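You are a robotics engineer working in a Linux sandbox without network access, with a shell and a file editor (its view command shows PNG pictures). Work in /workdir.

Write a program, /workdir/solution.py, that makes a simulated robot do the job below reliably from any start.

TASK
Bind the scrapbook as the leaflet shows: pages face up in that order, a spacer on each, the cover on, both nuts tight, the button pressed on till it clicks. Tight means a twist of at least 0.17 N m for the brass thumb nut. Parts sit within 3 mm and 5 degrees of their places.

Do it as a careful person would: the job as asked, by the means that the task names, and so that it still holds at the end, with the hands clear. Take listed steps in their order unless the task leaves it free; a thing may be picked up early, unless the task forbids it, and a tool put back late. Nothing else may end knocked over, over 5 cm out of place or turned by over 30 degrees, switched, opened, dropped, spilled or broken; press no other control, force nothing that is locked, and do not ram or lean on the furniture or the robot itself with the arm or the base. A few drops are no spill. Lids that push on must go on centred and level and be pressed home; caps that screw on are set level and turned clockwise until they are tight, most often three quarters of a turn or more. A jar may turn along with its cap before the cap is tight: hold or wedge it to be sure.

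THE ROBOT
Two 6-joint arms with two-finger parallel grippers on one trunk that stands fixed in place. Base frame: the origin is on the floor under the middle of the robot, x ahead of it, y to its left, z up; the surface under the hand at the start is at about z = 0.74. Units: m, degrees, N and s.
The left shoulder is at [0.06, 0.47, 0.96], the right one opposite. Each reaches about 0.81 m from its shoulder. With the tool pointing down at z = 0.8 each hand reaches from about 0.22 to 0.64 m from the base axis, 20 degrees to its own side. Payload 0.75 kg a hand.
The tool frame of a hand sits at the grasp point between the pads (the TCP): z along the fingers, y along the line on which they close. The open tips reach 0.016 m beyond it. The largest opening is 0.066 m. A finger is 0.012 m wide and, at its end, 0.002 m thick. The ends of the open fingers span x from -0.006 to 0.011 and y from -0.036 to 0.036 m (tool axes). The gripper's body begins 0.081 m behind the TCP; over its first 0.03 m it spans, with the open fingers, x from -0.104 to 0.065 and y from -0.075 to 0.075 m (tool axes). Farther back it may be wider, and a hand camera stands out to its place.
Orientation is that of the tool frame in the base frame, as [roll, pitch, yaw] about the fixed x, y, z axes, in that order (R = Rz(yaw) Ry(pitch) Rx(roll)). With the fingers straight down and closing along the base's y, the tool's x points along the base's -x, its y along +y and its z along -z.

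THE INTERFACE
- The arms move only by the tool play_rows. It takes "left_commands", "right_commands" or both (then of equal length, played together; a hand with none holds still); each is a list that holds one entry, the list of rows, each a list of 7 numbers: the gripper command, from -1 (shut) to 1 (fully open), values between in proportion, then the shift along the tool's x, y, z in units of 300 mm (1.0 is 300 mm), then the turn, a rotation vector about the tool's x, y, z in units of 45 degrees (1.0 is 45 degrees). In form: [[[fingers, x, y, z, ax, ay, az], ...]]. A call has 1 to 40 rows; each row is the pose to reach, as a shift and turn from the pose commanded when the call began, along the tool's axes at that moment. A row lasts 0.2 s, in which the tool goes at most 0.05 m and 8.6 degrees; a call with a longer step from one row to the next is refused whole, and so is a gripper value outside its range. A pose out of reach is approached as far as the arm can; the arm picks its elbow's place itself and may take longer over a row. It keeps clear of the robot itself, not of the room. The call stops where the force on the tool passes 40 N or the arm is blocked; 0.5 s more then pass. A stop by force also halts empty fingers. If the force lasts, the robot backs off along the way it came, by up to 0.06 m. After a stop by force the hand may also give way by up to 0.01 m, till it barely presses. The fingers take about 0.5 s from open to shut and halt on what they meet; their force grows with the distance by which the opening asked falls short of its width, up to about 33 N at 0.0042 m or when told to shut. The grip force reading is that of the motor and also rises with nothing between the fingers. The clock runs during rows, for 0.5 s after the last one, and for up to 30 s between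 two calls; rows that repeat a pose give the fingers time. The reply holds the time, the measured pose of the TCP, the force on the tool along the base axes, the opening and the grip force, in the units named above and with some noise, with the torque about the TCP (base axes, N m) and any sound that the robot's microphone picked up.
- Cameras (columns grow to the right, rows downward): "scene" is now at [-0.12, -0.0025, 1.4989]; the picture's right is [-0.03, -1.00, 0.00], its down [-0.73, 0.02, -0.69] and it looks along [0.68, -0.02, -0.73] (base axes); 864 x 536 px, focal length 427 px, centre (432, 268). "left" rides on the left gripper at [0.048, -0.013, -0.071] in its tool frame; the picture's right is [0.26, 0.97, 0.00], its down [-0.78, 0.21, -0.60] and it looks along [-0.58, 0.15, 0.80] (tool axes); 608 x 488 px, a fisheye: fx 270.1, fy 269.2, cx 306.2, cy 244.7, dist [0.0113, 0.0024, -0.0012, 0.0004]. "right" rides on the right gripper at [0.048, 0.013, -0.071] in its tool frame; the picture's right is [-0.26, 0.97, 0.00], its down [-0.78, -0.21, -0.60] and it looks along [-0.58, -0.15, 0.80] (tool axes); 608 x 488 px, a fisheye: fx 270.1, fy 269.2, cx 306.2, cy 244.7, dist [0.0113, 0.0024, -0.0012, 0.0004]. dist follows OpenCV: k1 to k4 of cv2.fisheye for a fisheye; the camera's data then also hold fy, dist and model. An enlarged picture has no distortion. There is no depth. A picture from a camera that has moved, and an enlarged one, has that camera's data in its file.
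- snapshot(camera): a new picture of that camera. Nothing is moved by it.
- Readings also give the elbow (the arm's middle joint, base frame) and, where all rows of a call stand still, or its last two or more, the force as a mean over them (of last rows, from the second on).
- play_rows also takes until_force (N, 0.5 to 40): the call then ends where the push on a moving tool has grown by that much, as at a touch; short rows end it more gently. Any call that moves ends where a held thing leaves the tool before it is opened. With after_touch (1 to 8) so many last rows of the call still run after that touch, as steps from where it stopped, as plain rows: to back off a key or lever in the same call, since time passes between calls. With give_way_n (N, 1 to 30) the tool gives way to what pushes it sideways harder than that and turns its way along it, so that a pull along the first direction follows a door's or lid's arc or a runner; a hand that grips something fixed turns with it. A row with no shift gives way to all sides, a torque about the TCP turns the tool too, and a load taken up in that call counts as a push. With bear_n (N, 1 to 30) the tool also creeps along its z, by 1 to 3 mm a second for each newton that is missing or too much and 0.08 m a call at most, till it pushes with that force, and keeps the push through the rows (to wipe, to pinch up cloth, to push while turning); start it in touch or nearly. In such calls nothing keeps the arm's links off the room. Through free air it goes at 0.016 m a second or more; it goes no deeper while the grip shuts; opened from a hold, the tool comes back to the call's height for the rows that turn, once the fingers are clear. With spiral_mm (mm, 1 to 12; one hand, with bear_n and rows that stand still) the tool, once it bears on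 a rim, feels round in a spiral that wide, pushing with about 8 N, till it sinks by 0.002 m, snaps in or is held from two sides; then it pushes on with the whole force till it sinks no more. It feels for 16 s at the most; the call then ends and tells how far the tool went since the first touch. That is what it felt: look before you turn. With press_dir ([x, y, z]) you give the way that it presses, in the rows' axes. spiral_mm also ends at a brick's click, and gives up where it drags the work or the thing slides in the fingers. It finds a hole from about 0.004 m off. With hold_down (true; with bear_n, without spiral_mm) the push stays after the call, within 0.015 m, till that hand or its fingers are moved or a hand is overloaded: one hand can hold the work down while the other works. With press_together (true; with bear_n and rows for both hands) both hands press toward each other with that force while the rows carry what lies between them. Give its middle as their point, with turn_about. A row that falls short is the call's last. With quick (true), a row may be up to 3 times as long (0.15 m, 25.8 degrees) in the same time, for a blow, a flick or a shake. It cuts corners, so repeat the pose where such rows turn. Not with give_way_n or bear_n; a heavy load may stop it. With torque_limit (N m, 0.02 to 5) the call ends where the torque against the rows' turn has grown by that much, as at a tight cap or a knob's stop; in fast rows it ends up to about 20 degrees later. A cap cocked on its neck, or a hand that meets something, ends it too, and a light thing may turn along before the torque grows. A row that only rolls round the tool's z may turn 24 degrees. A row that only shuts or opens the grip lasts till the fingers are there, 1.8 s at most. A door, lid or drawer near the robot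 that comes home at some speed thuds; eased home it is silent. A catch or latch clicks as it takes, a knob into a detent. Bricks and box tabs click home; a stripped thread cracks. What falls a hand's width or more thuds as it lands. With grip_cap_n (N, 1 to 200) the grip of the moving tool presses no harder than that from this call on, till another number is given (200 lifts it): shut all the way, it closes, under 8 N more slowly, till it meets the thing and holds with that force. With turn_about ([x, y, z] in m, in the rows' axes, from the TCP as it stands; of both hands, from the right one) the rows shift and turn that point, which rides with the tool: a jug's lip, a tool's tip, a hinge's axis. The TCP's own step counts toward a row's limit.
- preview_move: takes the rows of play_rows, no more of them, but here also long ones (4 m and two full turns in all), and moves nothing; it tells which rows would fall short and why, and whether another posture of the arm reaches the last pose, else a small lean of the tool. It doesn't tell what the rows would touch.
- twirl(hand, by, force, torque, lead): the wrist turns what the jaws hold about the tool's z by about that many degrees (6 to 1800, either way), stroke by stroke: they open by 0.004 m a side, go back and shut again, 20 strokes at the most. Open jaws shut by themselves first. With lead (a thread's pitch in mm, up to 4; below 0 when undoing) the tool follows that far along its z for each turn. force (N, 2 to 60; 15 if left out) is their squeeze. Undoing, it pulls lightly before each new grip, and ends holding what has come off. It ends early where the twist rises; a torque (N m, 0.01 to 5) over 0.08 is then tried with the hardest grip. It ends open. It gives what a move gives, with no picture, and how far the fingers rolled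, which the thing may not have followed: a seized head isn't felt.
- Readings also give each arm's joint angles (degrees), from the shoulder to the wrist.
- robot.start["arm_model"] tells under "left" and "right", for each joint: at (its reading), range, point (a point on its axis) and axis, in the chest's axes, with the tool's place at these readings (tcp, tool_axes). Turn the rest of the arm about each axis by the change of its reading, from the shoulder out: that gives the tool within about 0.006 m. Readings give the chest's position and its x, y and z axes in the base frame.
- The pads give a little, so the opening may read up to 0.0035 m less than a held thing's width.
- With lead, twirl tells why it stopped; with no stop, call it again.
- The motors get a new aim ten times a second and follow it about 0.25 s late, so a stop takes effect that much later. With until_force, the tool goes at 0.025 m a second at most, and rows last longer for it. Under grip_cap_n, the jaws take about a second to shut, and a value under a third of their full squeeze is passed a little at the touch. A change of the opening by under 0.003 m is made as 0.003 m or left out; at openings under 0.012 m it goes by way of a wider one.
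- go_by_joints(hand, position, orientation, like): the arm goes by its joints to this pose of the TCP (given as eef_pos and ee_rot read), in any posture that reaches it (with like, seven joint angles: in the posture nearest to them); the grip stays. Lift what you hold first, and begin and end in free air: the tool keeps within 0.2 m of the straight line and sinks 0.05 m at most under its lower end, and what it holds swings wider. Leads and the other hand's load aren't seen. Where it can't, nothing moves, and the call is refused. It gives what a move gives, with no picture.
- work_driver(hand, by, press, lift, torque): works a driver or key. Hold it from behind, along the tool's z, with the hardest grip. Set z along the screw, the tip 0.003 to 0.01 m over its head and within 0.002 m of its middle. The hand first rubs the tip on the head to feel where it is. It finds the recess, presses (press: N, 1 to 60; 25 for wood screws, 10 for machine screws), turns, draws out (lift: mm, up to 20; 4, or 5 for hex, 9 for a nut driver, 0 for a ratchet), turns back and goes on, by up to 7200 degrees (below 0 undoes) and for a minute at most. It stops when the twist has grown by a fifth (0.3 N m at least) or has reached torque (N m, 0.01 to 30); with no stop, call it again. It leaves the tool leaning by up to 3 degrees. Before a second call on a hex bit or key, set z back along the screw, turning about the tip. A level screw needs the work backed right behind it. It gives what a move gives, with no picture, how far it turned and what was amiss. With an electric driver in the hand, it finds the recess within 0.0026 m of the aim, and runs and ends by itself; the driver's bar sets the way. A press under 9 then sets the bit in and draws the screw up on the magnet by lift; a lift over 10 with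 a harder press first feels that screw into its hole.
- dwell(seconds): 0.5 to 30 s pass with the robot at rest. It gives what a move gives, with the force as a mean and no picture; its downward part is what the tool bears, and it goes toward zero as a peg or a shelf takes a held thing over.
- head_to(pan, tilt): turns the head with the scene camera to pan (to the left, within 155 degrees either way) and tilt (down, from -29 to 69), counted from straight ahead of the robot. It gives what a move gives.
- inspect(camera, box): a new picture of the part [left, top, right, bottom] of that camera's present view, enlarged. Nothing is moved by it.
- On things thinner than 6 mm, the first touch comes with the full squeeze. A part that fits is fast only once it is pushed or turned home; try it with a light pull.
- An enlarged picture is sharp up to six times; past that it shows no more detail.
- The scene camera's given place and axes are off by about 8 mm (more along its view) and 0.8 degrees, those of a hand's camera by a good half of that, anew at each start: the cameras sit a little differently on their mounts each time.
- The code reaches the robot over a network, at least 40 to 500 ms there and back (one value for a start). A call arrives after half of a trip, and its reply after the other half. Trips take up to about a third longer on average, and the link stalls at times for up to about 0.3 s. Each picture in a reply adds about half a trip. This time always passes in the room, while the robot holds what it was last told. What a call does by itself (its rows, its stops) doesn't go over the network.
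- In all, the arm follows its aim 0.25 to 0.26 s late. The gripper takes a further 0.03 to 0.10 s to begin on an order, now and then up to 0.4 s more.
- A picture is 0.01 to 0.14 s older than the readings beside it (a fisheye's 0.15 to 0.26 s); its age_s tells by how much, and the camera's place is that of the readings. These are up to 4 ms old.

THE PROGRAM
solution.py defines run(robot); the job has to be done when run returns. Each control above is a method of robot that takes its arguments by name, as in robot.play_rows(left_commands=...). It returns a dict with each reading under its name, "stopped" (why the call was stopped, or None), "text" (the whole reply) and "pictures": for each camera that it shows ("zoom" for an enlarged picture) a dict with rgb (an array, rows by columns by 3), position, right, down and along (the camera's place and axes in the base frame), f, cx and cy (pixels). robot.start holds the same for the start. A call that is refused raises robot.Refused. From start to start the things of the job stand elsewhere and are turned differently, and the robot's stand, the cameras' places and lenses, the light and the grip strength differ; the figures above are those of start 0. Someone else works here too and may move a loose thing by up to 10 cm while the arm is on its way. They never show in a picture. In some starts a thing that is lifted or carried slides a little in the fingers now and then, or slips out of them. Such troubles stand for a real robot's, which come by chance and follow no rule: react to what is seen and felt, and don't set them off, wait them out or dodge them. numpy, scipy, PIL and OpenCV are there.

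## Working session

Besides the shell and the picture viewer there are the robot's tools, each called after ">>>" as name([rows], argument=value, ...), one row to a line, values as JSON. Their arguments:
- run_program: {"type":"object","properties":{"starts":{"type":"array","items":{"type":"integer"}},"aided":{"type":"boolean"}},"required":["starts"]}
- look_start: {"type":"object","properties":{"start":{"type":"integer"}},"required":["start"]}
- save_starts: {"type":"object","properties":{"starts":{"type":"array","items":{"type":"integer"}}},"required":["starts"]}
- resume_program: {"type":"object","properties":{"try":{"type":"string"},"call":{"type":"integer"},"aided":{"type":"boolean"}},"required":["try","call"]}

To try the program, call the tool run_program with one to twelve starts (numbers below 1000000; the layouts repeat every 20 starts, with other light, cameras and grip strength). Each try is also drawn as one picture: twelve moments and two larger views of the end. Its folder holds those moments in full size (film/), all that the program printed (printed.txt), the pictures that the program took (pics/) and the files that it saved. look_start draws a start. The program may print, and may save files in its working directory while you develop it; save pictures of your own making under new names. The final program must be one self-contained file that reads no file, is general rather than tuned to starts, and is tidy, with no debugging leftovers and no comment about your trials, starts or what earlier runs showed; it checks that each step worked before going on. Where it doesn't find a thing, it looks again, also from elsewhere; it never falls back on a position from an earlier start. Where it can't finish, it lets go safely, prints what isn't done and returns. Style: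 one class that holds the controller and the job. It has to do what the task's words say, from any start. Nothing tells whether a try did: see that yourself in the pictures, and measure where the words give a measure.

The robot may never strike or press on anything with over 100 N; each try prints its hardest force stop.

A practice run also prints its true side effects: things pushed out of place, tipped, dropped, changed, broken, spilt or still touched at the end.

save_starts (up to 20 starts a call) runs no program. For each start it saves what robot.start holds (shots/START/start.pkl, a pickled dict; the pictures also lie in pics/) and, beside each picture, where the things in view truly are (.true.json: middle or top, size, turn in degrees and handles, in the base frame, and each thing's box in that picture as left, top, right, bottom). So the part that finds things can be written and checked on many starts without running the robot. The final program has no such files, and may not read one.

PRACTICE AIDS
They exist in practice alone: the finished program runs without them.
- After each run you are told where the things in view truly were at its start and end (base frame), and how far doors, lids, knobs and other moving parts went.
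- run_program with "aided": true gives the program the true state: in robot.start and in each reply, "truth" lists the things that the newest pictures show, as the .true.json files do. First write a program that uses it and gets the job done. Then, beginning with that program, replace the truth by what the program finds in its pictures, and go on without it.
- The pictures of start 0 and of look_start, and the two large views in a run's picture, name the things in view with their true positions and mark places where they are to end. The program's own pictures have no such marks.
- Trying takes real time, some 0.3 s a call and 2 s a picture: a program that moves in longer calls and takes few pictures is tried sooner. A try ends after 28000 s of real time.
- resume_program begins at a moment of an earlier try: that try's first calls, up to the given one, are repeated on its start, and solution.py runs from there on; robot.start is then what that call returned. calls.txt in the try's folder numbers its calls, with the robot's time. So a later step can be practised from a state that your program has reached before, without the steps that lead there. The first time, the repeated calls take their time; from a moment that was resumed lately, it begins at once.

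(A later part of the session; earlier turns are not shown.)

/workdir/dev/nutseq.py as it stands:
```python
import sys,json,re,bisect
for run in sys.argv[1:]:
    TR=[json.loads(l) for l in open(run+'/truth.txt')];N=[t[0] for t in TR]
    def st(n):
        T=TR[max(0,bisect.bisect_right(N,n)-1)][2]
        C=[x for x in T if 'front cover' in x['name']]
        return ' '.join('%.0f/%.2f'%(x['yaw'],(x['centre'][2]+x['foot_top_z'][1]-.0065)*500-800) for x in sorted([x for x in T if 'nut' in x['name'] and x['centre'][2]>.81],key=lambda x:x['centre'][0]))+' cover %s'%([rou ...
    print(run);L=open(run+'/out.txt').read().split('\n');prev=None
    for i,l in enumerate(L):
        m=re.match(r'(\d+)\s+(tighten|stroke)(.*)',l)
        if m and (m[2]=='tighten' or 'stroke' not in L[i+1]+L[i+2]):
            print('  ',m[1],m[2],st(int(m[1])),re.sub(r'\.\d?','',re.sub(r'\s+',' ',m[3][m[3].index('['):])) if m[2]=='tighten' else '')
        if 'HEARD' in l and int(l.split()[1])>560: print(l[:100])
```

>>> run_program(starts=[100,101,102,103,104,106,107,108,111,112,113,119], aided=true)

```text
start 100: the program ran to its end; ended at 1810 s after 1021 calls; force stops 0; side effects: none; picture: runs/038_start100/film.png
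truly, at the start (base frame, m): green leaf page middle [0.51, 0.38, 0.763], turned -90.0 degrees; spacer strip middle [0.325, -0.013, 0.755], turned -91.0 degrees; red heart page middle [0.51, 0.21, 0.763], turned -90.0 degrees; spacer strip middle [0.36, -0.175, 0.755], turned -93.0 degrees; blue domino page middle [0.36, 0.38, 0.763], turned -90.0 degrees; spacer strip middle [0.272, -0.202, 0.75], turned 2.0 degrees; yellow house page middle [0.51, -0.15, 0.763], turned -90.0 degrees; spacer strip middle [0.36, -0.285, 0.755], turned -87.0 degrees; pink tile page middle [0.36, 0.21, 0.763], turned -90.0 degrees; spacer strip middle [0.34, -0.387, 0.755], turned 101.0 degrees; black front cover middle [0.51, -0.32, 0.763], turned -90.0 degrees; brass thumb nut middle [0.4, -0.036, 0.757], turned 88.0 degrees; brass thumb nut middle [0.393, 0.102, 0.757], turned 35.0 degrees; orange cover button middle [0.372, -0.079, 0.756], turned -96.0 degrees; glue book project board middle [0.435, 0.03, 0.749], turned -90.0 degrees; back cover with posts middle [0.495, 0.03, 0.788], turned -90.0 degrees
truly, at the end (base frame, m): green leaf page middle [0.507, 0.149, 0.76], turned -94.0 degrees; red heart page middle [0.505, 0.149, 0.771], turned -94.0 degrees; spacer strip middle [0.51, 0.209, 0.784], turned -95.0 degrees; blue domino page middle [0.505, 0.149, 0.782], turned -95.0 degrees; yellow house page middle [0.505, 0.149, 0.793], turned -95.0 degrees; pink tile page middle [0.506, 0.15, 0.804], turned -94.0 degrees; spacer strip middle [0.51, 0.209, 0.806], turned -94.0 degrees; black front cover middle [0.506, 0.149, 0.815], turned -94.0 degrees; brass thumb nut middle [0.541, 0.206, 0.819], turned 59.0 degrees; brass thumb nut middle [0.481, 0.211, 0.819], turned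 -10.0 degrees; orange cover button middle [0.48, 0.14, 0.818], turned -71.0 degrees
The scrapbook is bound.

start 101: the program ran to its end; ended at 1419 s after 729 calls; force stops 0; side effects: none; picture: runs/038_start101/film.png
truly, at the start (base frame, m): green leaf page middle [0.56, 0.33, 0.763], turned -90.0 degrees; spacer strip middle [0.344, -0.074, 0.755], turned 72.0 degrees; red heart page middle [0.56, 0.16, 0.763], turned -90.0 degrees; spacer strip middle [0.41, -0.225, 0.755], turned -93.0 degrees; blue domino page middle [0.41, 0.33, 0.763], turned -90.0 degrees; spacer strip middle [0.41, -0.28, 0.755], turned -90.0 degrees; yellow house page middle [0.56, -0.2, 0.763], turned -90.0 degrees; spacer strip middle [0.41, -0.335, 0.755], turned -87.0 degrees; pink tile page middle [0.41, 0.16, 0.763], turned -90.0 degrees; spacer strip middle [0.385, -0.448, 0.755], turned 30.0 degrees; black front cover middle [0.56, -0.37, 0.763], turned -90.0 degrees; brass thumb nut middle [0.394, 0.013, 0.757], turned -23.0 degrees; brass thumb nut middle [0.452, 0.003, 0.757], turned 107.0 degrees; orange cover button middle [0.454, -0.121, 0.756], turned 175.0 degrees; glue book project board middle [0.485, -0.02, 0.749], turned -90.0 degrees; back cover with posts middle [0.545, -0.02, 0.788], turned -90.0 degrees
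truly, at the end (base frame, m): green leaf page middle [0.499, 0.211, 0.764], turned -83.0 degrees; spacer strip middle [0.493, 0.271, 0.766], turned 97.0 degrees; red heart page middle [0.503, 0.185, 0.775], turned -86.0 degrees; blue domino page middle [0.501, 0.186, 0.785], turned -86.0 degrees; spacer strip middle [0.503, 0.247, 0.787], turned 88.0 degrees; yellow house page middle [0.506, 0.178, 0.796], turned -90.0 degrees; spacer strip middle [0.506, 0.252, 0.801], turned -51.0 degrees; pink tile page middle [0.379, 0.331, 0.763], turned -90.0 degrees; spacer strip middle [0.492, 0.271, 0.774], turned 97.0 degrees; black front cover middle [0.525, -0.194, 0.763], turned -90.0 degrees; brass thumb nut middle [0.362, 0.185, 0.757], turned -23.0 degrees; brass thumb nut middle [0.418, 0.175, 0.757], turned 107.0 degrees; orange cover button middle [0.421, 0.049, 0.756], turned 175.0 degrees; back cover with posts middle [0.5, 0.212, 0.792], turned -83.0 degrees
Not done: the yellow page does not stay on the posts; not fitted: 1 yellow page, 1 pink page, 1 cover, 2 spacer, 2 nut, 1 button.

start 102: the program ran to its end; ended at 2089 s after 979 calls; force stops 0; side effects: none; picture: runs/038_start102/film.png
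truly, at the start (base frame, m): green leaf page middle [0.56, 0.33, 0.763], turned -90.0 degrees; spacer strip middle [0.383, -0.077, 0.755], turned 168.0 degrees; red heart page middle [0.56, 0.16, 0.763], turned -90.0 degrees; spacer strip middle [0.41, -0.225, 0.755], turned -93.0 degrees; blue domino page middle [0.41, 0.33, 0.763], turned -90.0 degrees; spacer strip middle [0.373, -0.269, 0.755], turned 97.0 degrees; yellow house page middle [0.56, -0.2, 0.763], turned -90.0 degrees; spacer strip middle [0.41, -0.335, 0.755], turned -87.0 degrees; pink tile page middle [0.41, 0.16, 0.763], turned -90.0 degrees; spacer strip middle [0.437, -0.417, 0.755], turned 36.0 degrees; black front cover middle [0.56, -0.37, 0.763], turned -90.0 degrees; brass thumb nut middle [0.447, -0.06, 0.757], turned 177.0 degrees; brass thumb nut middle [0.427, 0.033, 0.757], turned -175.0 degrees; orange cover button middle [0.463, -0.017, 0.756], turned -80.0 degrees; glue book project board middle [0.485, -0.02, 0.749], turned -90.0 degrees; back cover with posts middle [0.545, -0.02, 0.788], turned -90.0 degrees
truly, at the end (base frame, m): green leaf page middle [0.476, 0.129, 0.764], turned -154.0 degrees; spacer strip middle [0.53, 0.154, 0.763], turned -155.0 degrees; red heart page middle [0.476, 0.13, 0.775], turned -155.0 degrees; spacer strip middle [0.531, 0.155, 0.774], turned -155.0 degrees; blue domino page middle [0.477, 0.13, 0.786], turned -154.0 degrees; spacer strip middle [0.531, 0.155, 0.785], turned -155.0 degrees; yellow house page middle [0.477, 0.131, 0.797], turned -155.0 degrees; spacer strip middle [0.531, 0.156, 0.796], turned 25.0 degrees; pink tile page middle [0.478, 0.131, 0.808], turned -156.0 degrees; spacer strip middle [0.532, 0.157, 0.806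], turned -155.0 degrees; black front cover middle [0.478, 0.131, 0.819], turned -155.0 degrees; brass thumb nut middle [0.546, 0.13, 0.826], turned 95.0 degrees; brass thumb nut middle [0.52, 0.184, 0.82], turned 73.0 degrees; orange cover button middle [0.392, 0.111, 0.756], turned -77.0 degrees
Not done: a nut does not get tight; not fitted: 1 button.

start 103: the program ran to its end; ended at 1058 s after 579 calls; force stops 0; side effects: none; picture: runs/038_start103/film.png
truly, at the start (base frame, m): green leaf page middle [0.56, 0.38, 0.763], turned -90.0 degrees; spacer strip middle [0.41, -0.12, 0.755], turned -88.0 degrees; red heart page middle [0.56, 0.21, 0.763], turned -90.0 degrees; spacer strip middle [0.41, -0.175, 0.755], turned -93.0 degrees; blue domino page middle [0.41, 0.38, 0.763], turned -90.0 degrees; spacer strip middle [0.41, -0.23, 0.755], turned -90.0 degrees; yellow house page middle [0.56, -0.15, 0.763], turned -90.0 degrees; spacer strip middle [0.433, -0.398, 0.755], turned 15.0 degrees; pink tile page middle [0.41, 0.21, 0.763], turned -90.0 degrees; spacer strip middle [0.352, -0.375, 0.755], turned -28.0 degrees; black front cover middle [0.56, -0.32, 0.763], turned -90.0 degrees; brass thumb nut middle [0.455, -0.022, 0.757], turned -143.0 degrees; brass thumb nut middle [0.395, -0.07, 0.757], turned -102.0 degrees; orange cover button middle [0.391, 0.102, 0.756], turned 16.0 degrees; glue book project board middle [0.485, 0.03, 0.749], turned -90.0 degrees; back cover with posts middle [0.545, 0.03, 0.788], turned -90.0 degrees
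truly, at the end (base frame, m): green leaf page middle [0.506, 0.168, 0.76], turned -90.0 degrees; spacer strip middle [0.505, 0.228, 0.773], turned -90.0 degrees; red heart page middle [0.506, 0.168, 0.771], turned -90.0 degrees; spacer strip middle [0.505, 0.228, 0.783], turned -90.0 degrees; blue domino page middle [0.504, 0.169, 0.782], turned -90.0 degrees; spacer strip middle [0.505, 0.228, 0.791], turned 90.0 degrees; yellow house page middle [0.506, 0.169, 0.796], turned -90.0 degrees; spacer strip middle [0.343, -0.146, 0.755], turned 91.0 degrees; pink tile page middle [0.373, 0.332, 0.763], turned -89.0 degrees; spacer strip middle [0.506, 0.228, 0.762], turned 90.0 degrees; black front cover middle [0.524, -0.193, 0.763], turned -90.0 degrees; brass thumb nut middle [0.417, 0.102, 0.757], turned -142.0 degrees; brass thumb nut middle [0.367, 0.058, 0.757], turned -103.0 degrees; orange cover button middle [0.347, 0.235, 0.756], turned 30.0 degrees
Not done: the yellow page does not stay on the posts; not fitted: 1 yellow page, 1 pink page, 1 cover, 2 spacer, 2 nut, 1 button.

start 104: the program ran to its end; ended at 999 s after 515 calls; force stops 0; side effects: none; picture: runs/038_start104/film.png
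truly, at the start (base frame, m): green leaf page middle [0.56, 0.33, 0.763], turned -90.0 degrees; spacer strip middle [0.378, -0.136, 0.755], turned -122.0 degrees; red heart page middle [0.56, 0.16, 0.763], turned -90.0 degrees; spacer strip middle [0.364, 0.05, 0.755], turned -81.0 degrees; blue domino page middle [0.41, 0.33, 0.763], turned -90.0 degrees; spacer strip middle [0.441, -0.277, 0.755], turned -113.0 degrees; yellow house page middle [0.56, -0.2, 0.763], turned -90.0 degrees; spacer strip middle [0.41, -0.335, 0.755], turned -87.0 degrees; pink tile page middle [0.41, 0.16, 0.763], turned -90.0 degrees; spacer strip middle [0.428, -0.438, 0.755], turned -42.0 degrees; black front cover middle [0.56, -0.37, 0.763], turned -90.0 degrees; brass thumb nut middle [0.453, 0.06, 0.757], turned 176.0 degrees; brass thumb nut middle [0.43, -0.073, 0.757], turned 0.0 degrees; orange cover button middle [0.456, -0.019, 0.756], turned 9.0 degrees; glue book project board middle [0.485, -0.02, 0.749], turned -90.0 degrees; back cover with posts middle [0.545, -0.02, 0.788], turned -90.0 degrees
truly, at the end (base frame, m): green leaf page middle [0.514, 0.158, 0.76], turned -90.0 degrees; spacer strip middle [0.513, 0.218, 0.773], turned -90.0 degrees; red heart page middle [0.512, 0.158, 0.771], turned -91.0 degrees; spacer strip middle [0.514, 0.217, 0.762], turned -90.0 degrees; blue domino page middle [0.513, 0.157, 0.782], turned -90.0 degrees; spacer strip middle [0.513, 0.217, 0.783], turned -90.0 degrees; yellow house page middle [0.513, 0.158, 0.792], turned -90.0 degrees; spacer strip middle [0.513, 0.217, 0.794], turned 90.0 degrees; pink tile page middle [0.514, 0.157, 0.803], turned -90.0 degrees; spacer strip middle [0.514, 0.247, 0.757], turned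 -89.0 degrees; black front cover middle [0.529, -0.205, 0.763], turned -90.0 degrees; brass thumb nut middle [0.334, 0.418, 0.757], turned -154.0 degrees; brass thumb nut middle [0.401, 0.091, 0.757], turned 0.0 degrees; orange cover button middle [0.427, 0.144, 0.756], turned 9.0 degrees
Not done: the spacer could not be picked up; not fitted: 1 cover, 1 spacer, 2 nut, 1 button.

start 106: the program ran to its end; ended at 1945 s after 865 calls; force stops 1, the hardest at 40 N; side effects: none; picture: runs/038_start106/film.png
truly, at the start (base frame, m): green leaf page middle [0.51, 0.38, 0.763], turned -90.0 degrees; spacer strip middle [0.29, -0.134, 0.755], turned 170.0 degrees; red heart page middle [0.51, 0.21, 0.763], turned -90.0 degrees; spacer strip middle [0.389, -0.081, 0.755], turned -93.0 degrees; blue domino page middle [0.36, 0.38, 0.763], turned -90.0 degrees; spacer strip middle [0.36, -0.23, 0.755], turned -90.0 degrees; yellow house page middle [0.51, -0.15, 0.763], turned -90.0 degrees; spacer strip middle [0.36, -0.285, 0.755], turned -87.0 degrees; pink tile page middle [0.36, 0.21, 0.763], turned -90.0 degrees; spacer strip middle [0.36, -0.34, 0.755], turned -92.0 degrees; black front cover middle [0.51, -0.32, 0.763], turned -90.0 degrees; brass thumb nut middle [0.362, 0.069, 0.757], turned 94.0 degrees; brass thumb nut middle [0.355, 0.013, 0.757], turned 8.0 degrees; orange cover button middle [0.35, -0.03, 0.756], turned -90.0 degrees; glue book project board middle [0.435, 0.03, 0.749], turned -90.0 degrees; back cover with posts middle [0.495, 0.03, 0.788], turned -90.0 degrees
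truly, at the end (base frame, m): green leaf page middle [0.412, 0.321, 0.767], turned 64.0 degrees; spacer strip middle [0.387, 0.266, 0.768], turned 64.0 degrees; red heart page middle [0.414, 0.319, 0.777], turned 64.0 degrees; spacer strip middle [0.388, 0.265, 0.779], turned 64.0 degrees; blue domino page middle [0.415, 0.319, 0.788], turned 64.0 degrees; spacer strip middle [0.389, 0.265, 0.789], turned -116.0 degrees; yellow house page middle [0.416, 0.318, 0.798], turned 64.0 degrees; spacer strip middle [0.39, 0.265, 0.8], turned -116.0 degrees; pink tile page middle [0.417, 0.318, 0.809], turned 64.0 degrees; spacer strip middle [0.391, 0.264, 0.811], turned -116.0 degrees; black front cover middle [0.419, 0.317, 0.82], turned 64.0 degrees; brass thumb nut middle [0.419, 0.25, 0.826], turned 13.0 degrees; brass thumb nut middle [0.358, 0.136, 0.757], turned 9.0 degrees; orange cover button middle [0.354, 0.092, 0.756], turned -89.0 degrees; back cover with posts middle [0.416, 0.319, 0.794], turned 63.0 degrees; glue book project board middle [0.436, 0.165, 0.749], turned -90.0 degrees
Not done: a nut does not get tight; not fitted: 1 nut, 1 button.

start 107: the program ran to its end; ended at 1538 s after 849 calls; force stops 0; side effects: none; picture: runs/038_start107/film.png
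truly, at the start (base frame, m): green leaf page middle [0.56, 0.33, 0.763], turned -90.0 degrees; spacer strip middle [0.464, -0.144, 0.755], turned -171.0 degrees; red heart page middle [0.56, 0.16, 0.763], turned -90.0 degrees; spacer strip middle [0.348, -0.205, 0.755], turned -179.0 degrees; blue domino page middle [0.41, 0.33, 0.763], turned -90.0 degrees; spacer strip middle [0.41, -0.28, 0.755], turned -90.0 degrees; yellow house page middle [0.56, -0.2, 0.763], turned -90.0 degrees; spacer strip middle [0.41, -0.335, 0.755], turned -87.0 degrees; pink tile page middle [0.41, 0.16, 0.763], turned -90.0 degrees; spacer strip middle [0.393, -0.447, 0.755], turned 42.0 degrees; black front cover middle [0.56, -0.37, 0.763], turned -90.0 degrees; brass thumb nut middle [0.444, 0.054, 0.757], turned -117.0 degrees; brass thumb nut middle [0.448, -0.041, 0.757], turned -90.0 degrees; orange cover button middle [0.401, 0.041, 0.757], turned 146.0 degrees; glue book project board middle [0.485, -0.02, 0.749], turned -90.0 degrees; back cover with posts middle [0.545, -0.02, 0.788], turned -90.0 degrees
truly, at the end (base frame, m): green leaf page middle [0.508, 0.162, 0.76], turned -91.0 degrees; red heart page middle [0.509, 0.162, 0.771], turned -91.0 degrees; blue domino page middle [0.508, 0.162, 0.782], turned -91.0 degrees; spacer strip middle [0.509, 0.222, 0.795], turned 89.0 degrees; yellow house page middle [0.508, 0.162, 0.793], turned -91.0 degrees; spacer strip middle [0.509, 0.222, 0.806], turned 89.0 degrees; pink tile page middle [0.507, 0.162, 0.804], turned -92.0 degrees; spacer strip middle [0.509, 0.222, 0.762], turned -91.0 degrees; black front cover middle [0.508, 0.162, 0.815], turned -91.0 degrees; brass thumb nut middle [0.48, 0.223, 0.819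], turned -160.0 degrees; brass thumb nut middle [0.54, 0.222, 0.819], turned -131.0 degrees; orange cover button middle [0.482, 0.153, 0.818], turned 145.0 degrees
The scrapbook is bound.

start 108: the program ran to its end; ended at 449 s after 233 calls; force stops 0; side effects: none; picture: runs/038_start108/film.png
truly, at the start (base frame, m): green leaf page middle [0.51, 0.38, 0.763], turned -90.0 degrees; spacer strip middle [0.36, -0.12, 0.755], turned -88.0 degrees; red heart page middle [0.51, 0.21, 0.763], turned -90.0 degrees; spacer strip middle [0.36, -0.175, 0.755], turned -93.0 degrees; blue domino page middle [0.36, 0.38, 0.763], turned -90.0 degrees; spacer strip middle [0.36, -0.23, 0.755], turned -90.0 degrees; yellow house page middle [0.51, -0.15, 0.763], turned -90.0 degrees; spacer strip middle [0.379, -0.395, 0.755], turned 98.0 degrees; pink tile page middle [0.36, 0.21, 0.763], turned -90.0 degrees; spacer strip middle [0.39, -0.293, 0.755], turned 125.0 degrees; black front cover middle [0.51, -0.32, 0.763], turned -90.0 degrees; brass thumb nut middle [0.402, 0.014, 0.757], turned 45.0 degrees; brass thumb nut middle [0.417, -0.032, 0.757], turned -167.0 degrees; orange cover button middle [0.34, -0.006, 0.756], turned -147.0 degrees; glue book project board middle [0.435, 0.03, 0.749], turned -90.0 degrees; back cover with posts middle [0.495, 0.03, 0.788], turned -90.0 degrees
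truly, at the end (base frame, m): green leaf page middle [0.498, 0.176, 0.76], turned -90.0 degrees; spacer strip middle [0.364, 0.015, 0.755], turned -87.0 degrees; red heart page middle [0.508, 0.271, 0.804], turned -100.0 degrees; spacer strip middle [0.365, -0.039, 0.755], turned -92.0 degrees; blue domino page middle [0.361, 0.513, 0.763], turned -89.0 degrees; spacer strip middle [0.365, -0.094, 0.755], turned -89.0 degrees; yellow house page middle [0.509, -0.014, 0.763], turned -91.0 degrees; spacer strip middle [0.498, 0.236, 0.762], turned -90.0 degrees; pink tile page middle [0.362, 0.343, 0.763], turned -89.0 degrees; spacer strip middle [0.395, -0.156, 0.755], turned 127.0 degrees; black front cover middle [0.509, -0.184, 0.763], turned -90.0 degrees; brass thumb nut middle [0.404, 0.15, 0.757], turned 46.0 degrees; brass thumb nut middle [0.419, 0.104, 0.757], turned -166.0 degrees; orange cover button middle [0.344, 0.127, 0.756], turned -147.0 degrees
Not done: the red page could not be picked up; not fitted: 1 red page, 1 blue page, 1 yellow page, 1 pink page, 1 cover, 4 spacer, 2 nut, 1 button.

start 111: the program ran to its end; ended at 2403 s after 1234 calls; force stops 0; side effects: none; picture: runs/038_start111/film.png
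truly, at the start (base frame, m): green leaf page middle [0.51, 0.38, 0.763], turned -90.0 degrees; spacer strip middle [0.389, -0.12, 0.755], turned -92.0 degrees; red heart page middle [0.51, 0.21, 0.763], turned -90.0 degrees; spacer strip middle [0.36, -0.175, 0.755], turned -93.0 degrees; blue domino page middle [0.36, 0.38, 0.763], turned -90.0 degrees; spacer strip middle [0.36, -0.23, 0.755], turned -90.0 degrees; yellow house page middle [0.51, -0.15, 0.763], turned -90.0 degrees; spacer strip middle [0.36, -0.285, 0.755], turned -87.0 degrees; pink tile page middle [0.36, 0.21, 0.763], turned -90.0 degrees; spacer strip middle [0.309, -0.39, 0.755], turned 71.0 degrees; black front cover middle [0.51, -0.32, 0.763], turned -90.0 degrees; brass thumb nut middle [0.404, 0.062, 0.757], turned 177.0 degrees; brass thumb nut middle [0.375, 0.109, 0.757], turned -150.0 degrees; orange cover button middle [0.388, -0.008, 0.756], turned 117.0 degrees; glue book project board middle [0.435, 0.03, 0.749], turned -90.0 degrees; back cover with posts middle [0.495, 0.03, 0.788], turned -90.0 degrees
truly, at the end (base frame, m): green leaf page middle [0.543, 0.208, 0.764], turned 109.0 degrees; spacer strip middle [0.562, 0.151, 0.776], turned 110.0 degrees; red heart page middle [0.542, 0.207, 0.775], turned 109.0 degrees; spacer strip middle [0.562, 0.151, 0.787], turned 109.0 degrees; blue domino page middle [0.543, 0.208, 0.786], turned 109.0 degrees; spacer strip middle [0.563, 0.15, 0.798], turned -71.0 degrees; yellow house page middle [0.543, 0.208, 0.797], turned 109.0 degrees; spacer strip middle [0.562, 0.15, 0.809], turned -71.0 degrees; pink tile page middle [0.542, 0.207, 0.808], turned 109.0 degrees; spacer strip middle [0.562, 0.151, 0.766], turned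 109.0 degrees; black front cover middle [0.541, 0.207, 0.819], turned 109.0 degrees; brass thumb nut middle [0.32, 0.419, 0.763], turned -119.0 degrees; brass thumb nut middle [0.591, 0.16, 0.823], turned 8.0 degrees; orange cover button middle [0.389, 0.104, 0.756], turned 117.0 degrees; glue book project board middle [0.435, 0.153, 0.749], turned -90.0 degrees
Not done: a nut is tight but is not seen to sit on the cover; a nut does not get tight; not fitted: 1 button.

start 112: the program ran to its end; ended at 1392 s after 820 calls; force stops 0; side effects: none; picture: runs/038_start112/film.png
truly, at the start (base frame, m): green leaf page middle [0.51, 0.38, 0.763], turned -90.0 degrees; spacer strip middle [0.316, -0.127, 0.755], turned -82.0 degrees; red heart page middle [0.51, 0.21, 0.763], turned -90.0 degrees; spacer strip middle [0.36, -0.175, 0.755], turned -93.0 degrees; blue domino page middle [0.36, 0.38, 0.763], turned -90.0 degrees; spacer strip middle [0.318, -0.044, 0.755], turned 126.0 degrees; yellow house page middle [0.51, -0.15, 0.763], turned -90.0 degrees; spacer strip middle [0.36, -0.285, 0.755], turned -87.0 degrees; pink tile page middle [0.36, 0.21, 0.763], turned -90.0 degrees; spacer strip middle [0.392, -0.346, 0.755], turned -65.0 degrees; black front cover middle [0.51, -0.32, 0.763], turned -90.0 degrees; brass thumb nut middle [0.378, 0.087, 0.757], turned 44.0 degrees; brass thumb nut middle [0.35, 0.03, 0.757], turned -90.0 degrees; orange cover button middle [0.403, -0.053, 0.756], turned -169.0 degrees; glue book project board middle [0.435, 0.03, 0.749], turned -90.0 degrees; back cover with posts middle [0.495, 0.03, 0.788], turned -90.0 degrees
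truly, at the end (base frame, m): green leaf page middle [0.498, 0.145, 0.76], turned -90.0 degrees; red heart page middle [0.496, 0.145, 0.771], turned -91.0 degrees; spacer strip middle [0.497, 0.205, 0.784], turned -90.0 degrees; blue domino page middle [0.496, 0.145, 0.782], turned -91.0 degrees; yellow house page middle [0.496, 0.146, 0.793], turned -91.0 degrees; pink tile page middle [0.496, 0.146, 0.804], turned -91.0 degrees; spacer strip middle [0.497, 0.206, 0.806], turned 89.0 degrees; black front cover middle [0.495, 0.146, 0.815], turned -91.0 degrees; brass thumb nut middle [0.468, 0.206, 0.819], turned 13.0 degrees; brass thumb nut middle [0.528, 0.206, 0.819], turned -118.0 degrees; orange cover button middle [0.469, 0.136, 0.818], turned -142.0 degrees
The scrapbook is bound.

start 113: the program ran to its end; ended at 1611 s after 957 calls; force stops 0; side effects: none; picture: runs/038_start113/film.png
truly, at the start (base frame, m): green leaf page middle [0.56, 0.33, 0.763], turned -90.0 degrees; spacer strip middle [0.338, -0.151, 0.755], turned -31.0 degrees; red heart page middle [0.56, 0.16, 0.763], turned -90.0 degrees; spacer strip middle [0.462, -0.242, 0.755], turned -12.0 degrees; blue domino page middle [0.41, 0.33, 0.763], turned -90.0 degrees; spacer strip middle [0.356, -0.288, 0.755], turned -91.0 degrees; yellow house page middle [0.56, -0.2, 0.763], turned -90.0 degrees; spacer strip middle [0.41, -0.335, 0.755], turned -87.0 degrees; pink tile page middle [0.41, 0.16, 0.763], turned -90.0 degrees; spacer strip middle [0.439, -0.446, 0.755], turned -148.0 degrees; black front cover middle [0.56, -0.37, 0.763], turned -90.0 degrees; brass thumb nut middle [0.426, 0.057, 0.757], turned -5.0 degrees; brass thumb nut middle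 [0.401, -0.068, 0.757], turned 119.0 degrees; orange cover button middle [0.403, -0.128, 0.756], turned 63.0 degrees; glue book project board middle [0.485, -0.02, 0.749], turned -90.0 degrees; back cover with posts middle [0.545, -0.02, 0.788], turned -90.0 degrees
truly, at the end (base frame, m): green leaf page middle [0.508, 0.165, 0.76], turned -91.0 degrees; spacer strip middle [0.509, 0.224, 0.762], turned 89.0 degrees; red heart page middle [0.508, 0.165, 0.771], turned -91.0 degrees; spacer strip middle [0.509, 0.225, 0.784], turned 88.0 degrees; blue domino page middle [0.507, 0.165, 0.782], turned -91.0 degrees; spacer strip middle [0.509, 0.225, 0.795], turned 88.0 degrees; yellow house page middle [0.507, 0.165, 0.793], turned -92.0 degrees; spacer strip middle [0.51, 0.224, 0.806], turned 88.0 degrees; pink tile page middle [0.508, 0.165, 0.804], turned -92.0 degrees; spacer strip middle [0.51, 0.224, 0.773], turned 89.0 degrees; black front cover middle [0.507, 0.165, 0.815], turned -92.0 degrees; brass thumb nut middle [0.479, 0.225, 0.819], turned -54.0 degrees; brass thumb nut middle [0.539, 0.224, 0.819], turned 88.0 degrees; orange cover button middle [0.48, 0.156, 0.818], turned 78.0 degrees; glue book project board middle [0.448, 0.166, 0.749], turned -91.0 degrees
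The scrapbook is bound.

start 119: the program ran to its end; ended at 1461 s after 906 calls; force stops 0; side effects: none; picture: runs/038_start119/film.png
truly, at the start (base frame, m): green leaf page middle [0.51, 0.38, 0.763], turned -90.0 degrees; spacer strip middle [0.309, -0.076, 0.755], turned -151.0 degrees; red heart page middle [0.51, 0.21, 0.763], turned -90.0 degrees; spacer strip middle [0.36, -0.175, 0.755], turned -93.0 degrees; blue domino page middle [0.36, 0.38, 0.763], turned -90.0 degrees; spacer strip middle [0.36, -0.23, 0.755], turned -90.0 degrees; yellow house page middle [0.51, -0.15, 0.763], turned -90.0 degrees; spacer strip middle [0.36, -0.285, 0.755], turned -87.0 degrees; pink tile page middle [0.36, 0.21, 0.763], turned -90.0 degrees; spacer strip middle [0.36, -0.34, 0.755], turned -92.0 degrees; black front cover middle [0.51, -0.32, 0.763], turned -90.0 degrees; brass thumb nut middle [0.397, -0.049, 0.757], turned -18.0 degrees; brass thumb nut middle [0.396, 0.085, 0.757], turned -149.0 degrees; orange cover button middle [0.393, 0.015, 0.756], turned -19.0 degrees; glue book project board middle [0.435, 0.03, 0.749], turned -90.0 degrees; back cover with posts middle [0.495, 0.03, 0.788], turned -90.0 degrees
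truly, at the end (base frame, m): green leaf page middle [0.495, 0.159, 0.76], turned -91.0 degrees; red heart page middle [0.497, 0.158, 0.771], turned -90.0 degrees; spacer strip middle [0.497, 0.219, 0.773], turned -90.0 degrees; blue domino page middle [0.498, 0.158, 0.782], turned -90.0 degrees; yellow house page middle [0.497, 0.158, 0.793], turned -90.0 degrees; spacer strip middle [0.498, 0.218, 0.795], turned 90.0 degrees; pink tile page middle [0.497, 0.158, 0.804], turned -91.0 degrees; black front cover middle [0.496, 0.158, 0.815], turned -91.0 degrees; brass thumb nut middle [0.528, 0.218, 0.819], turned -60.0 degrees; brass thumb nut middle [0.468, 0.219, 0.819], turned -178.0 degrees; orange cover button middle [0.47, 0.148, 0.818], turned -33.0 degrees; glue book project board middle [0.437, 0.158, 0.749], turned -90.0 degrees
The scrapbook is bound.
```

```bash
cd /workdir; for s in 100 101 102 103 104 106 107 108 111 112 113 119; do echo "== $s"; grep -E "will drop|LOST|EXC|missed|HEARD|hop|PROBE|STOP.*(force|blocked|left the)" runs/038_start$s/out.txt | cut -c1-130 | sed 's/play_rows stopped in//; s/; the commanded.*//; s/  */ /g' | tr '\n' ';' | cut -c1-1500; echo; done
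```

```text
== 100
45 hop spacer right [ 349.7 -385. 755. ] [327. -76.8 755. ];158 hop spacer left [ 295.7 -197.7 744. ] [375.6 124.7 755. ];439 hop yellow right [519.4 -40.6 762.3] [363.4 -57.6 754. ];497 hop spacer right [ 365.8 -164.5 755. ] [328.2 5.3 755. ];will drop spacer;531 LOST spacer [527.7 208.9 885.1];will drop pink; STOP 576 row 6 (left hand): the held thing left the tool;577 LOST pink [520.2 140. 884.5];609 hop spacer right [ 393.2 -210.3 755. ] [328.2 5.3 755. ];664 hop cover right [ 505.6 -208.9 762.8] [373.4 -58.4 754. ];will drop nut;830 LOST nut [553.1 206.8 887.8]; HEARD 969 snap;PROBE 0 111/-7 70/-7 146/-7 217/-8 273/-8 315/-9 309/-9 204/-9 134/-10 238/-10 sag 0.7;PROBE 1 93/62 206/61 237/61 287/61 319/60 213/60 120/60 169/59 247/59 207/59 sag 1.9;

== 101
44 hop spacer right [ 385.5 -462. 755. ] [383. -53.3 755. ];63 hop spacer left [349.6 -86.6 755. ] [384.4 46.7 755. ];will drop green;150 LOST green [521.7 142. 859.2];will drop spacer;171 LOST spacer [507.6 215. 852.2]; STOP 282 row 3 (left hand): the held thing left the tool;282 LOST red [527.1 143.4 832.1];461 hop spacer right [ 383.6 -118.7 755. ] [336.5 -11.2 755. ];522 hop spacer right [ 383.1 -172.9 755. ] [336.5 -11.2 755. ];580 hop yellow right [532.4 -42.2 762.2] [347.6 48.7 754. ];will drop yellow;614 LOST yellow [508.4 144.6 889.5];EXC 729 the yellow page does not stay on the posts;

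== 102
will drop green;110 LOST green [521.3 146.6 861. ];283 hop spacer right [ 348.1 -115.2 755. ] [336.4 -2.6 755. ];336 hop yellow right [530.6 -46.4 762.1] [346.6 57.4 754. ];389 hop spacer right [ 384.5 -181.1 755. ] [336.4 -2.6 755. ];will drop pink;466 LOST pink [520.8 142.8 848. ];474 hop spacer right [ 411. -263.6 755. ] [336.4 -2.7 755. ];530 hop cover right [ 528.7 -212.7 762.5] [346.5 17.3 754. ];will drop cover;572 LOST cover [531.9 147. 853.9];will drop nut;623 LOST nut [488.4 215.4 852.4];will drop nut;702 LOST nut [548.6 214.8 852.3];EXC 978 a nut does not get tight;

== 103
45 hop spacer right [ 358. -384. 755.] [372.9 -38.2 755. ];65 hop spacer right [ 439.2 -407.6 755. ] [ 381.5 -278.2 755. ]; STOP 119 row 5 (right hand): the arm was blocked (hand on something outside);will drop blue;297 LOST blue [515.3 150.2 890.9];will drop spacer;354 LOST spacer [511.1 217.8 838.9];358 hop spacer right [ 385.2 -114.7 755. ] [334.8 -11.4 755. ];422 hop yellow right [530.2 -33.9 762. ] [344.7 48.5 754. ];EXC 579 the yellow page does not stay on the posts;

== 104
44 hop spacer right [ 427.3 -438.3 755. ] [361.9 -19.6 755. ];will drop green;129 LOST green [513.4 148.8 858.3];will drop spacer;251 LOST spacer [513.8 218.3 850.9];351 hop yellow right [525.1 -34.4 763.4] [370.2 -1.4 754. ];will drop yellow;386 LOST yellow [501.1 144.8 855.6];393 hop spacer right [ 380.5 -169.7 755. ] [330.2 -1.5 755. ];471 hop nut left [418.6 225. 764. ] [328.9 418.5 764. ];EXC 515 the spacer could not be picked up;

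== 106
45 hop spacer left [ 289.8 -133.5 755. ] [404.4 81.1 755. ]; STOP 85 row 5 (right hand): the force on the tool passed its limit at 40 N (the readings are from after the;will drop red;188 LOST red [507.4 155.8 853.8];will drop blue;273 LOST blue [499.2 152.8 848.7];281 hop spacer right [ 364. -103.7 755. ] [316.1 5.2 755. ];335 hop yellow right [508.4 -23.9 762.4] [326.1 5.3 754. ];will drop yellow;379 LOST yellow [490.4 153.1 840.1];387 hop spacer right [ 364.6 -158.2 755. ] [316.1 5.2 755. ];will drop pink;456 LOST pink [500.2 149.7 857.7];464 hop spacer right [ 365.1 -212.9 755. ] [316.1 5.3 755. ];529 hop cover right [ 507.4 -191.5 762.7] [336.1 -4.6 754. ];will drop nut;EXC 864 a nut does not get tight;

== 107
44 hop spacer right [ 398. -452.2 755. ] [371.3 -24.1 755. ];will drop green;137 LOST green [516.7 145.7 849. ];314 hop yellow right [530.5 -38.6 762.1] [346. 58.4 754. ];374 hop spacer right [ 385.5 -117.2 755. ] [335.8 -1.5 755. ];will drop pink;447 LOST pink [518. 144.8 851.7];454 hop spacer right [ 385.8 -172.2 755. ] [335.8 -1.6 755. ];511 hop cover right [ 528.6 -206.8 762.5] [345.8 -11.6 754. ];will drop button;755 LOST button [489.8 146.4 844.7]; HEARD 786 snap;PROBE 0 83/-157 65/-157 86/-157 251/-157 308/-158 291/-159 288/-159 335/-160 208/-160 214/-160 sag 1.3;PROBE 1 201/-126 121/-127 58/-127 72/-127 275/-127 340/-128 279/-130 329/-130 270/-131 120/-131 sag 1.5;

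== 108
45 hop spacer right [ 376.5 -410.4 755. ] [317.1 -53.5 755. ];will drop green;110 LOST green [508.7 151.4 858.1]; STOP 192 row 11 (left hand): the held thing left the tool;193 LOST red [511.3 149.6 887.9];EXC 233 the red page could not be picked up;

== 111
45 hop spacer right [ 311.5 -385.7 755. ] [315.3 15.2 755. ];will drop green;111 LOST green [495. 147.3 855.7];292 hop yellow right [507.7 -30. 762.2] [335.3 19.2 754. ]; STOP 327 row 6 (left hand): the held thing left the tool;328 LOST yellow [485.7 147.8 889.1];361 hop spacer right [ 363.3 -110.4 755. ] [315.5 8.9 755. ];will drop pink;426 LOST pink [496.3 150.7 887.9];467 hop spacer right [ 364.1 -164.8 755. ] [315.5 8.9 755. ];520 hop cover right [ 507.2 -198.6 762.4] [325.5 8.9 754. ];will drop nut;702 LOST nut [526.3 217.6 853.9];706 hop nut left [501.8 226.1 825.4] [313.8 428.8 763. ]; STOP 755 row 3 (left hand): the held thing left the tool;755 LOST nut [504.9 181. 838.6]; STOP 803 row 8 (left hand): the held thing left the tool;804 LOST nut [530.9 206. 852.5]; STOP 1004 row 2 (left hand): the held thing left the tool;EXC 1233 a nut does not get tight;

== 112
will drop red;156 LOST red [508.5 139.2 854.1];will drop blue;240 LOST blue [504.4 140.1 853.3];307 hop yellow right [515.7 -33.3 762.2] [342.4 61.5 754. ];365 hop spacer right [ 371.4 -167.8 755. ] [322.7 11.3 755. ];will drop pink;436 LOST pink [505.9 138.8 853. ];444 hop spacer right [ 403.8 -228.4 755. ] [322.7 11.2 755. ];505 hop cover right [ 515.9 -201.4 762.3] [332.7 11.3 754. ];will drop cover;547 LOST cover [517.4 141.1 853.9];will drop button;736 LOST button [473.3 142.1 845.8]; HEARD 765 snap;PROBE 1 405/-111 443/-114 395/-116 342/-116 279/-117 244/-117 139/-117 142/-117 215/-117 369/-118 sag 3.0;PROBE 0 144/30 315/28 355/25 375/22 385/19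 457/17 447/15 397/14 325/14 149/13 sag 1.8;

== 113
45 hop spacer right [ 332. -155.2 755. ] [359. -23.9 755. ];63 hop spacer right [ 433.2 -451.1 755. ] [ 358.9 -133.9 755. ];will drop green;152 LOST green [502.4 149.3 856. ];will drop red;234 LOST red [510.9 150.3 856.3];396 hop yellow right [514.9 -29.8 762.3] [348.8 -26.5 754. ];417 hop yellow left [348.8 -26.5 754. ] [372. 513.9 761.4];will drop yellow;458 LOST yellow [497.9 148.8 841. ];466 hop spacer right [ 313.8 -113.4 755. ] [319.2 -6.3 755. ];will drop pink;537 LOST pink [505.8 148.4 855.4];571 hop spacer right [ 367.6 -161.2 755. ] [319.2 -6.1 755. ];will drop spacer;609 LOST spacer [507.5 220.1 850.9];646 hop cover right [ 511.5 -197.1 762.9] [368.7 -36.9 754. ];will drop nut;766 LOST nut [528. 221.4 885.8];will drop button; HEARD 902 snap;PROBE 1 240/96 341/95 436/93 433/90 431/89 314/89 182/88 199/88 76/88 175/88 sag 0.8;PROBE 0 248/-41 151/-41 82/-42 143/-42 261/-42 280/-45 336/-47 379/-50 387/-53 423/-54 sag 3.2;

== 119
244 hop spacer right [ 370.5 -113.8 755. ] [322.5 0.9 755. ];299 hop yellow right [514. -34.8 762.4] [332.5 60.9 754. ];will drop yellow;340 LOST yellow [497.2 147.8 852.5];348 hop spacer right [ 370.9 -169.2 755. ] [322.5 0.9 755. ];438 hop spacer right [ 371.3 -223.7 755. ] [322.5 0.9 755. ];491 hop cover right [ 512.6 -203.4 762.5] [332.5 0.9 754. ];will drop cover;532 LOST cover [518.9 150.1 853.5];will drop nut;687 LOST nut [533.7 218.4 853.1]; HEARD 852 snap;PROBE 1 126/-57 326/-58 378/-58 338/-59 296/-59 256/-59 184/-59 113/-59 162/-59 264/-60 sag 1.5;PROBE 0 353/-170 320/-170 266/-171 249/-171 127/-171 205/-171 309/-171 381/-173 428/-175 410/-178 sag 0.6;
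```

```bash
cd /workdir; python3 dev/nutseq.py runs/038_start{100,102,106,107,111,112,113,119} | cut -c1-230
```

```text
runs/038_start100
   744 stroke 74/25.25 cover [506, 148, 814, 808, 821, -94.0] 
   779 tighten -1/24.25 cover [506, 149, 814, 808, 820, -94.0] [ 0 59 46 41 12 32 46 -0 53 83 -19 50 -46 40 35 -25 70 47 30 9] sag 056458320876663
   793 stroke -3/19.25 cover [506, 149, 815, 810, 821, -93.0] 
   812 tighten -4/19.25 cover [506, 149, 815, 810, 821, -94.0] [ 0 87 109 244 309] sag 0038685981702095
   870 stroke -3/19.25 66/19.75 cover [506, 149, 816, 810, 821, -93.0] 
   898 tighten -4/25.25 62/20.75 cover [511, 148, 819, 809, 828, -94.0] [ 0 162 216 242 259 282 132 171 255 272 99 21 123 82 159 -110] sag -040341651719955074
   921 tighten -7/19.25 62/19.25 cover [506, 149, 815, 810, 821, -94.0] [ 0 48 -21 188 252 313] sag 0727504496598197
   938 tighten -7/19.25 61/19.25 cover [506, 149, 815, 810, 821, -94.0] [ 0 121 211 341] sag -455951075400866
  HEARD 969 snap
runs/038_start102
   664 stroke 95/19.25 cover [509, 160, 815, 810, 821, -89.0] 
   678 tighten 95/19.25 cover [509, 160, 815, 810, 821, -90.0] [ 0 311] sag 0175568511906706
   751 stroke 73/22.25 95/28.25 cover [476, 130, 818, 812, 825, -155.0] 
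   764 tighten 73/20.25 95/26.25 cover [478, 131, 819, 810, 829, -155.0] [0] sag -1988744182896334
   783 stroke 73/20.25 95/26.25 cover [478, 131, 819, 810, 829, -155.0] 
   796 tighten 73/20.25 95/26.25 cover [478, 131, 819, 810, 829, -155.0] [0] sag 0769278297492411
   815 stroke 73/20.25 95/26.25 cover [478, 131, 819, 810, 829, -155.0] 
   827 tighten 73/20.25 95/26.25 cover [478, 131, 819, 810, 829, -155.0] [0] sag 1901460614181408
   848 stroke 73/20.25 95/26.25 cover [478, 131, 819, 810, 829, -155.0] 
   860 tighten 73/20.25 95/26.25 cover [478, 131, 819, 810, 829, -155.0] [0] sag 1852287189964676
   878 stroke 73/20.25 95/26.25 cover [478, 131, 819, 810, 829, -155.0] 
   890 tighten 73/20.25 95/26.25 cover [478, 131, 819, 810, 829, -155.0] [0] sag 1880997529782888
   910 stroke 73/20.25 95/26.25 cover [478, 131, 819, 810, 829, -155.0] 
   924 tighten 73/20.25 95/26.25 cover [478, 131, 819, 810, 829, -155.0] [0] sag 0901611098119483
   943 stroke 73/20.25 95/26.25 cover [478, 131, 819, 810, 829, -155.0] 
   956 tighten 73/20.25 95/26.25 cover [478, 131, 819, 810, 829, -155.0] [0] sag 1819986622783942
   976 stroke 73/20.25 95/26.25 cover [478, 131, 819, 810, 829, -155.0] 
runs/038_start106
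   626 stroke 13/27.25 cover [419, 317, 820, 808, 832, 64.0] 
   641 tighten 13/27.25 cover [419, 317, 820, 808, 832, 64.0] [0] sag -0867535102562991
   659 stroke 13/27.25 cover [419, 317, 820, 808, 832, 64.0] 
   673 tighten 13/27.25 cover [419, 317, 820, 808, 832, 64.0] [0] sag 1436342715605347
   692 stroke 13/27.25 cover [419, 317, 820, 808, 832, 64.0] 
   707 tighten 13/27.25 cover [419, 317, 820, 808, 832, 64.0] [0] sag 0046367171349212
   726 stroke 13/27.25 cover [419, 317, 820, 808, 832, 64.0] 
   738 tighten 13/27.25 cover [419, 317, 820, 808, 832, 64.0] [0] sag 1041002153306835
   760 stroke 13/27.25 cover [419, 317, 820, 808, 832, 64.0] 
   773 tighten 13/27.25 cover [419, 317, 820, 808, 832, 64.0] [0] sag 086001870119013
   793 stroke 13/27.25 cover [419, 317, 820, 808, 832, 64.0] 
   808 tighten 13/27.25 cover [419, 317, 820, 808, 832, 64.0] [0] sag 06845769005126012
   826 stroke 13/27.25 cover [419, 317, 820, 808, 832, 64.0] 
   839 tighten 13/27.25 cover [419, 317, 820, 808, 832, 64.0] [0] sag 1181994039247028
   862 stroke 13/27.25 cover [419, 317, 820, 808, 832, 64.0] 
runs/038_start107
   599 stroke -144/19.25 cover [508, 163, 815, 810, 821, -90.0] 
   619 tighten -146/19.25 cover [507, 162, 815, 810, 821, -91.0] [ 0 271 346 ] sag 1818393304457667
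   658 stroke -145/19.25 -119/19.25 cover [508, 162, 815, 810, 821, -90.0] 
   687 tighten -147/23.25 -124/20.25 cover [511, 162, 817, 810, 825, -91.0] [ 0 2 149 242 291 276 274 267 128 165 239 205 -72 -59 100 138 -214] sag 04286499175560934
   711 tighten -157/19.25 -124/19.25 cover [508, 162, 815, 810, 821, -91.0] [ 0 168 246 285 290 355] sag 0970514603371054
   731 tighten -157/19.25 -126/19.25 cover [508, 162, 815, 810, 821, -91.0] [ 0 87 9 123 192 278 292 315] sag 1201495320121387
  HEARD 786 snap
runs/038_start111
   607 stroke -173/19.25 cover [495, 153, 815, 810, 821, -90.0] 
   643 tighten -177/19.25 cover [496, 153, 815, 810, 821, -90.0] [ 0 278 218 198 187 106 67 107 134 257 254 216 172 155 201 186 174 120 -46 34] sag 1889427358035448
   652 stroke -178/19.25 cover [495, 153, 815, 810, 821, -90.0] 
   682 tighten 180/19.75 cover [497, 152, 816, 810, 822, -90.0] [ 0 85 189 213 206 185 65 143 191 200 81 55 66 91 141 261 -70] sag 1019395868561045
   838 stroke 59/22.75 cover [459, 232, 820, 812, 827, 136.0] 
   873 tighten -6/22.75 cover [458, 235, 818, 812, 825, 136.0] [ 0 35 -14 35 36 95 56 45 35 28 17 59 39 29 6 45 36 38 -6 37] sag 1609941849610507
   888 stroke 8/22.75 cover [456, 219, 819, 813, 824, 149.0] 
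   920 tighten -15/22.25 cover [458, 233, 819, 813, 824, 133.0] [ 0 44 56 49 98 149 178 208 118 109 29 39 149 191 160 141 109 1 8 30] sag 1622094957367215
   929 stroke -18/22.75 cover [455, 224, 819, 813, 824, 144.0] 
   964 tighten -93/22.25 cover [457, 235, 819, 812, 825, 134.0] [ 0 95 46 66 108 96 66 96 56 125 47 117 125 75 66 86 65 55 54 74 ] sag 1369730647379008
   973 stroke -83/22.25 cover [455, 232, 819, 813, 825, 135.0] 
   1004 tighten -101/23.25 cover [451, 243, 818, 810, 827, 146.0] [ 0 153 244 216 203 174 60 72 93 171 151 153 158 259 165 119 234 12] sag 105008087366999
   1023 tighten -97/22.75 cover [445, 237, 819, 813, 824, 143.0] [0] sag 1630557320518985
   1042 stroke -10/22.75 cover [460, 178, 819, 813, 824, -162.0] 
   1055 tighten -10/22.75 cover [460, 178, 819, 813, 824, -162.0] [0] sag 0731655059597166
   1074 stroke 48/22.75 cover [511, 195, 819, 813, 824, -177.0] 
   1086 tighten 48/22.75 cover [511, 195, 819, 813, 824, -177.0] [0] sag 0707374343123297
   1104 stroke 50/22.75 cover [528, 217, 819, 813, 824, 159.0] 
   1119 tighten 50/22.75 cover [528, 217, 819, 813, 824, 159.0] [0] sag 0362273081261474
   1139 stroke 50/22.75 cover [529, 215, 819, 813, 824, 157.0] 
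   1151 tighten 50/22.75 cover [529, 215, 819, 813, 824, 157.0] [0] sag 083302413640985
   1169 stroke 48/22.75 cover [535, 211, 819, 813, 824, 151.0] 
   1181 tighten 48/22.75 cover [535, 211, 819, 813, 824, 151.0] [0] sag 0037328278408419
   1200 stroke 10/22.75 cover [542, 207, 819, 813, 824, 111.0] 
   1212 tighten 10/22.75 cover [542, 207, 819, 813, 824, 111.0] [0] sag 0665220202121235
   1231 stroke 8/22.75 cover [541, 207, 819, 813, 824, 109.0] 
runs/038_start112
   618 stroke 35/19.25 cover [495, 146, 815, 810, 821, -90.0] 
   633 tighten 31/19.25 cover [495, 146, 815, 810, 821, -91.0] [ 0 288 381] sag -02583882798800072
   667 stroke 33/19.25 -106/19.75 cover [495, 146, 815, 810, 821, -90.0] 
   682 tighten 32/19.25 -108/19.25 cover [495, 146, 815, 810, 821, -91.0] [ 0 343] sag 1018392139847236
   701 tighten 30/19.25 -109/19.25 cover [495, 146, 815, 810, 821, -91.0] [ 0 243 331] sag 1515305585838465
   715 tighten 30/19.25 -110/19.25 cover [495, 146, 815, 810, 821, -91.0] [ 0 345] sag 0546275256724577
  HEARD 765 snap
runs/038_start113
   730 stroke -27/19.25 cover [507, 165, 815, 810, 821, -91.0] 
   748 tighten -36/19.25 cover [507, 166, 815, 810, 821, -92.0] [ 0 169 230 250 352 ] sag 0652585307858061
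   808 stroke -34/19.25 102/19.75 cover [506, 165, 815, 810, 821, -91.0] 
   824 tighten -35/19.25 100/19.25 cover [506, 166, 815, 810, 821, -92.0] [ 0 363] sag 0498914793300116
   846 tighten -41/19.25 100/19.25 cover [507, 165, 815, 810, 821, -92.0] [ 0 158 101 129 283 317] sag 0596855222142818
   861 tighten -41/19.25 96/19.25 cover [507, 165, 815, 810, 821, -92.0] [ 0 291 344 ] sag 1233248469414425
  HEARD 902 snap
runs/038_start119
   602 stroke -168/24.25 cover [496, 159, 815, 809, 820, -91.0] 
   634 tighten 114/23.75 cover [496, 158, 814, 808, 820, -92.0] [ 0 54 96 68 24 87 57 72 36 62 14 49 70 -5 66 5 76 66 17 -5] sag 09913158647148
   648 stroke -155/19.75 cover [496, 159, 816, 810, 821, -90.0] 
   665 tighten -160/19.25 cover [496, 159, 815, 810, 821, -91.0] [ 0 140 147 182 297 302] sag -0330836407994253
   760 stroke -159/19.25 -55/19.25 cover [496, 158, 815, 810, 821, -89.0] 
   778 tighten -161/19.25 -57/19.75 cover [496, 158, 815, 810, 821, -91.0] [ 0 132 299 356] sag 088940446318653
   802 tighten -168/19.25 -57/19.25 cover [496, 158, 815, 810, 821, -91.0] [ 0 164 157 118 107 226 277 305] sag 0115393693550743
   818 tighten -169/19.25 -57/19.25 cover [496, 159, 815, 810, 821, -91.0] [ 0 204 263 348] sag 1441775903133006
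  HEARD 852 snap
```

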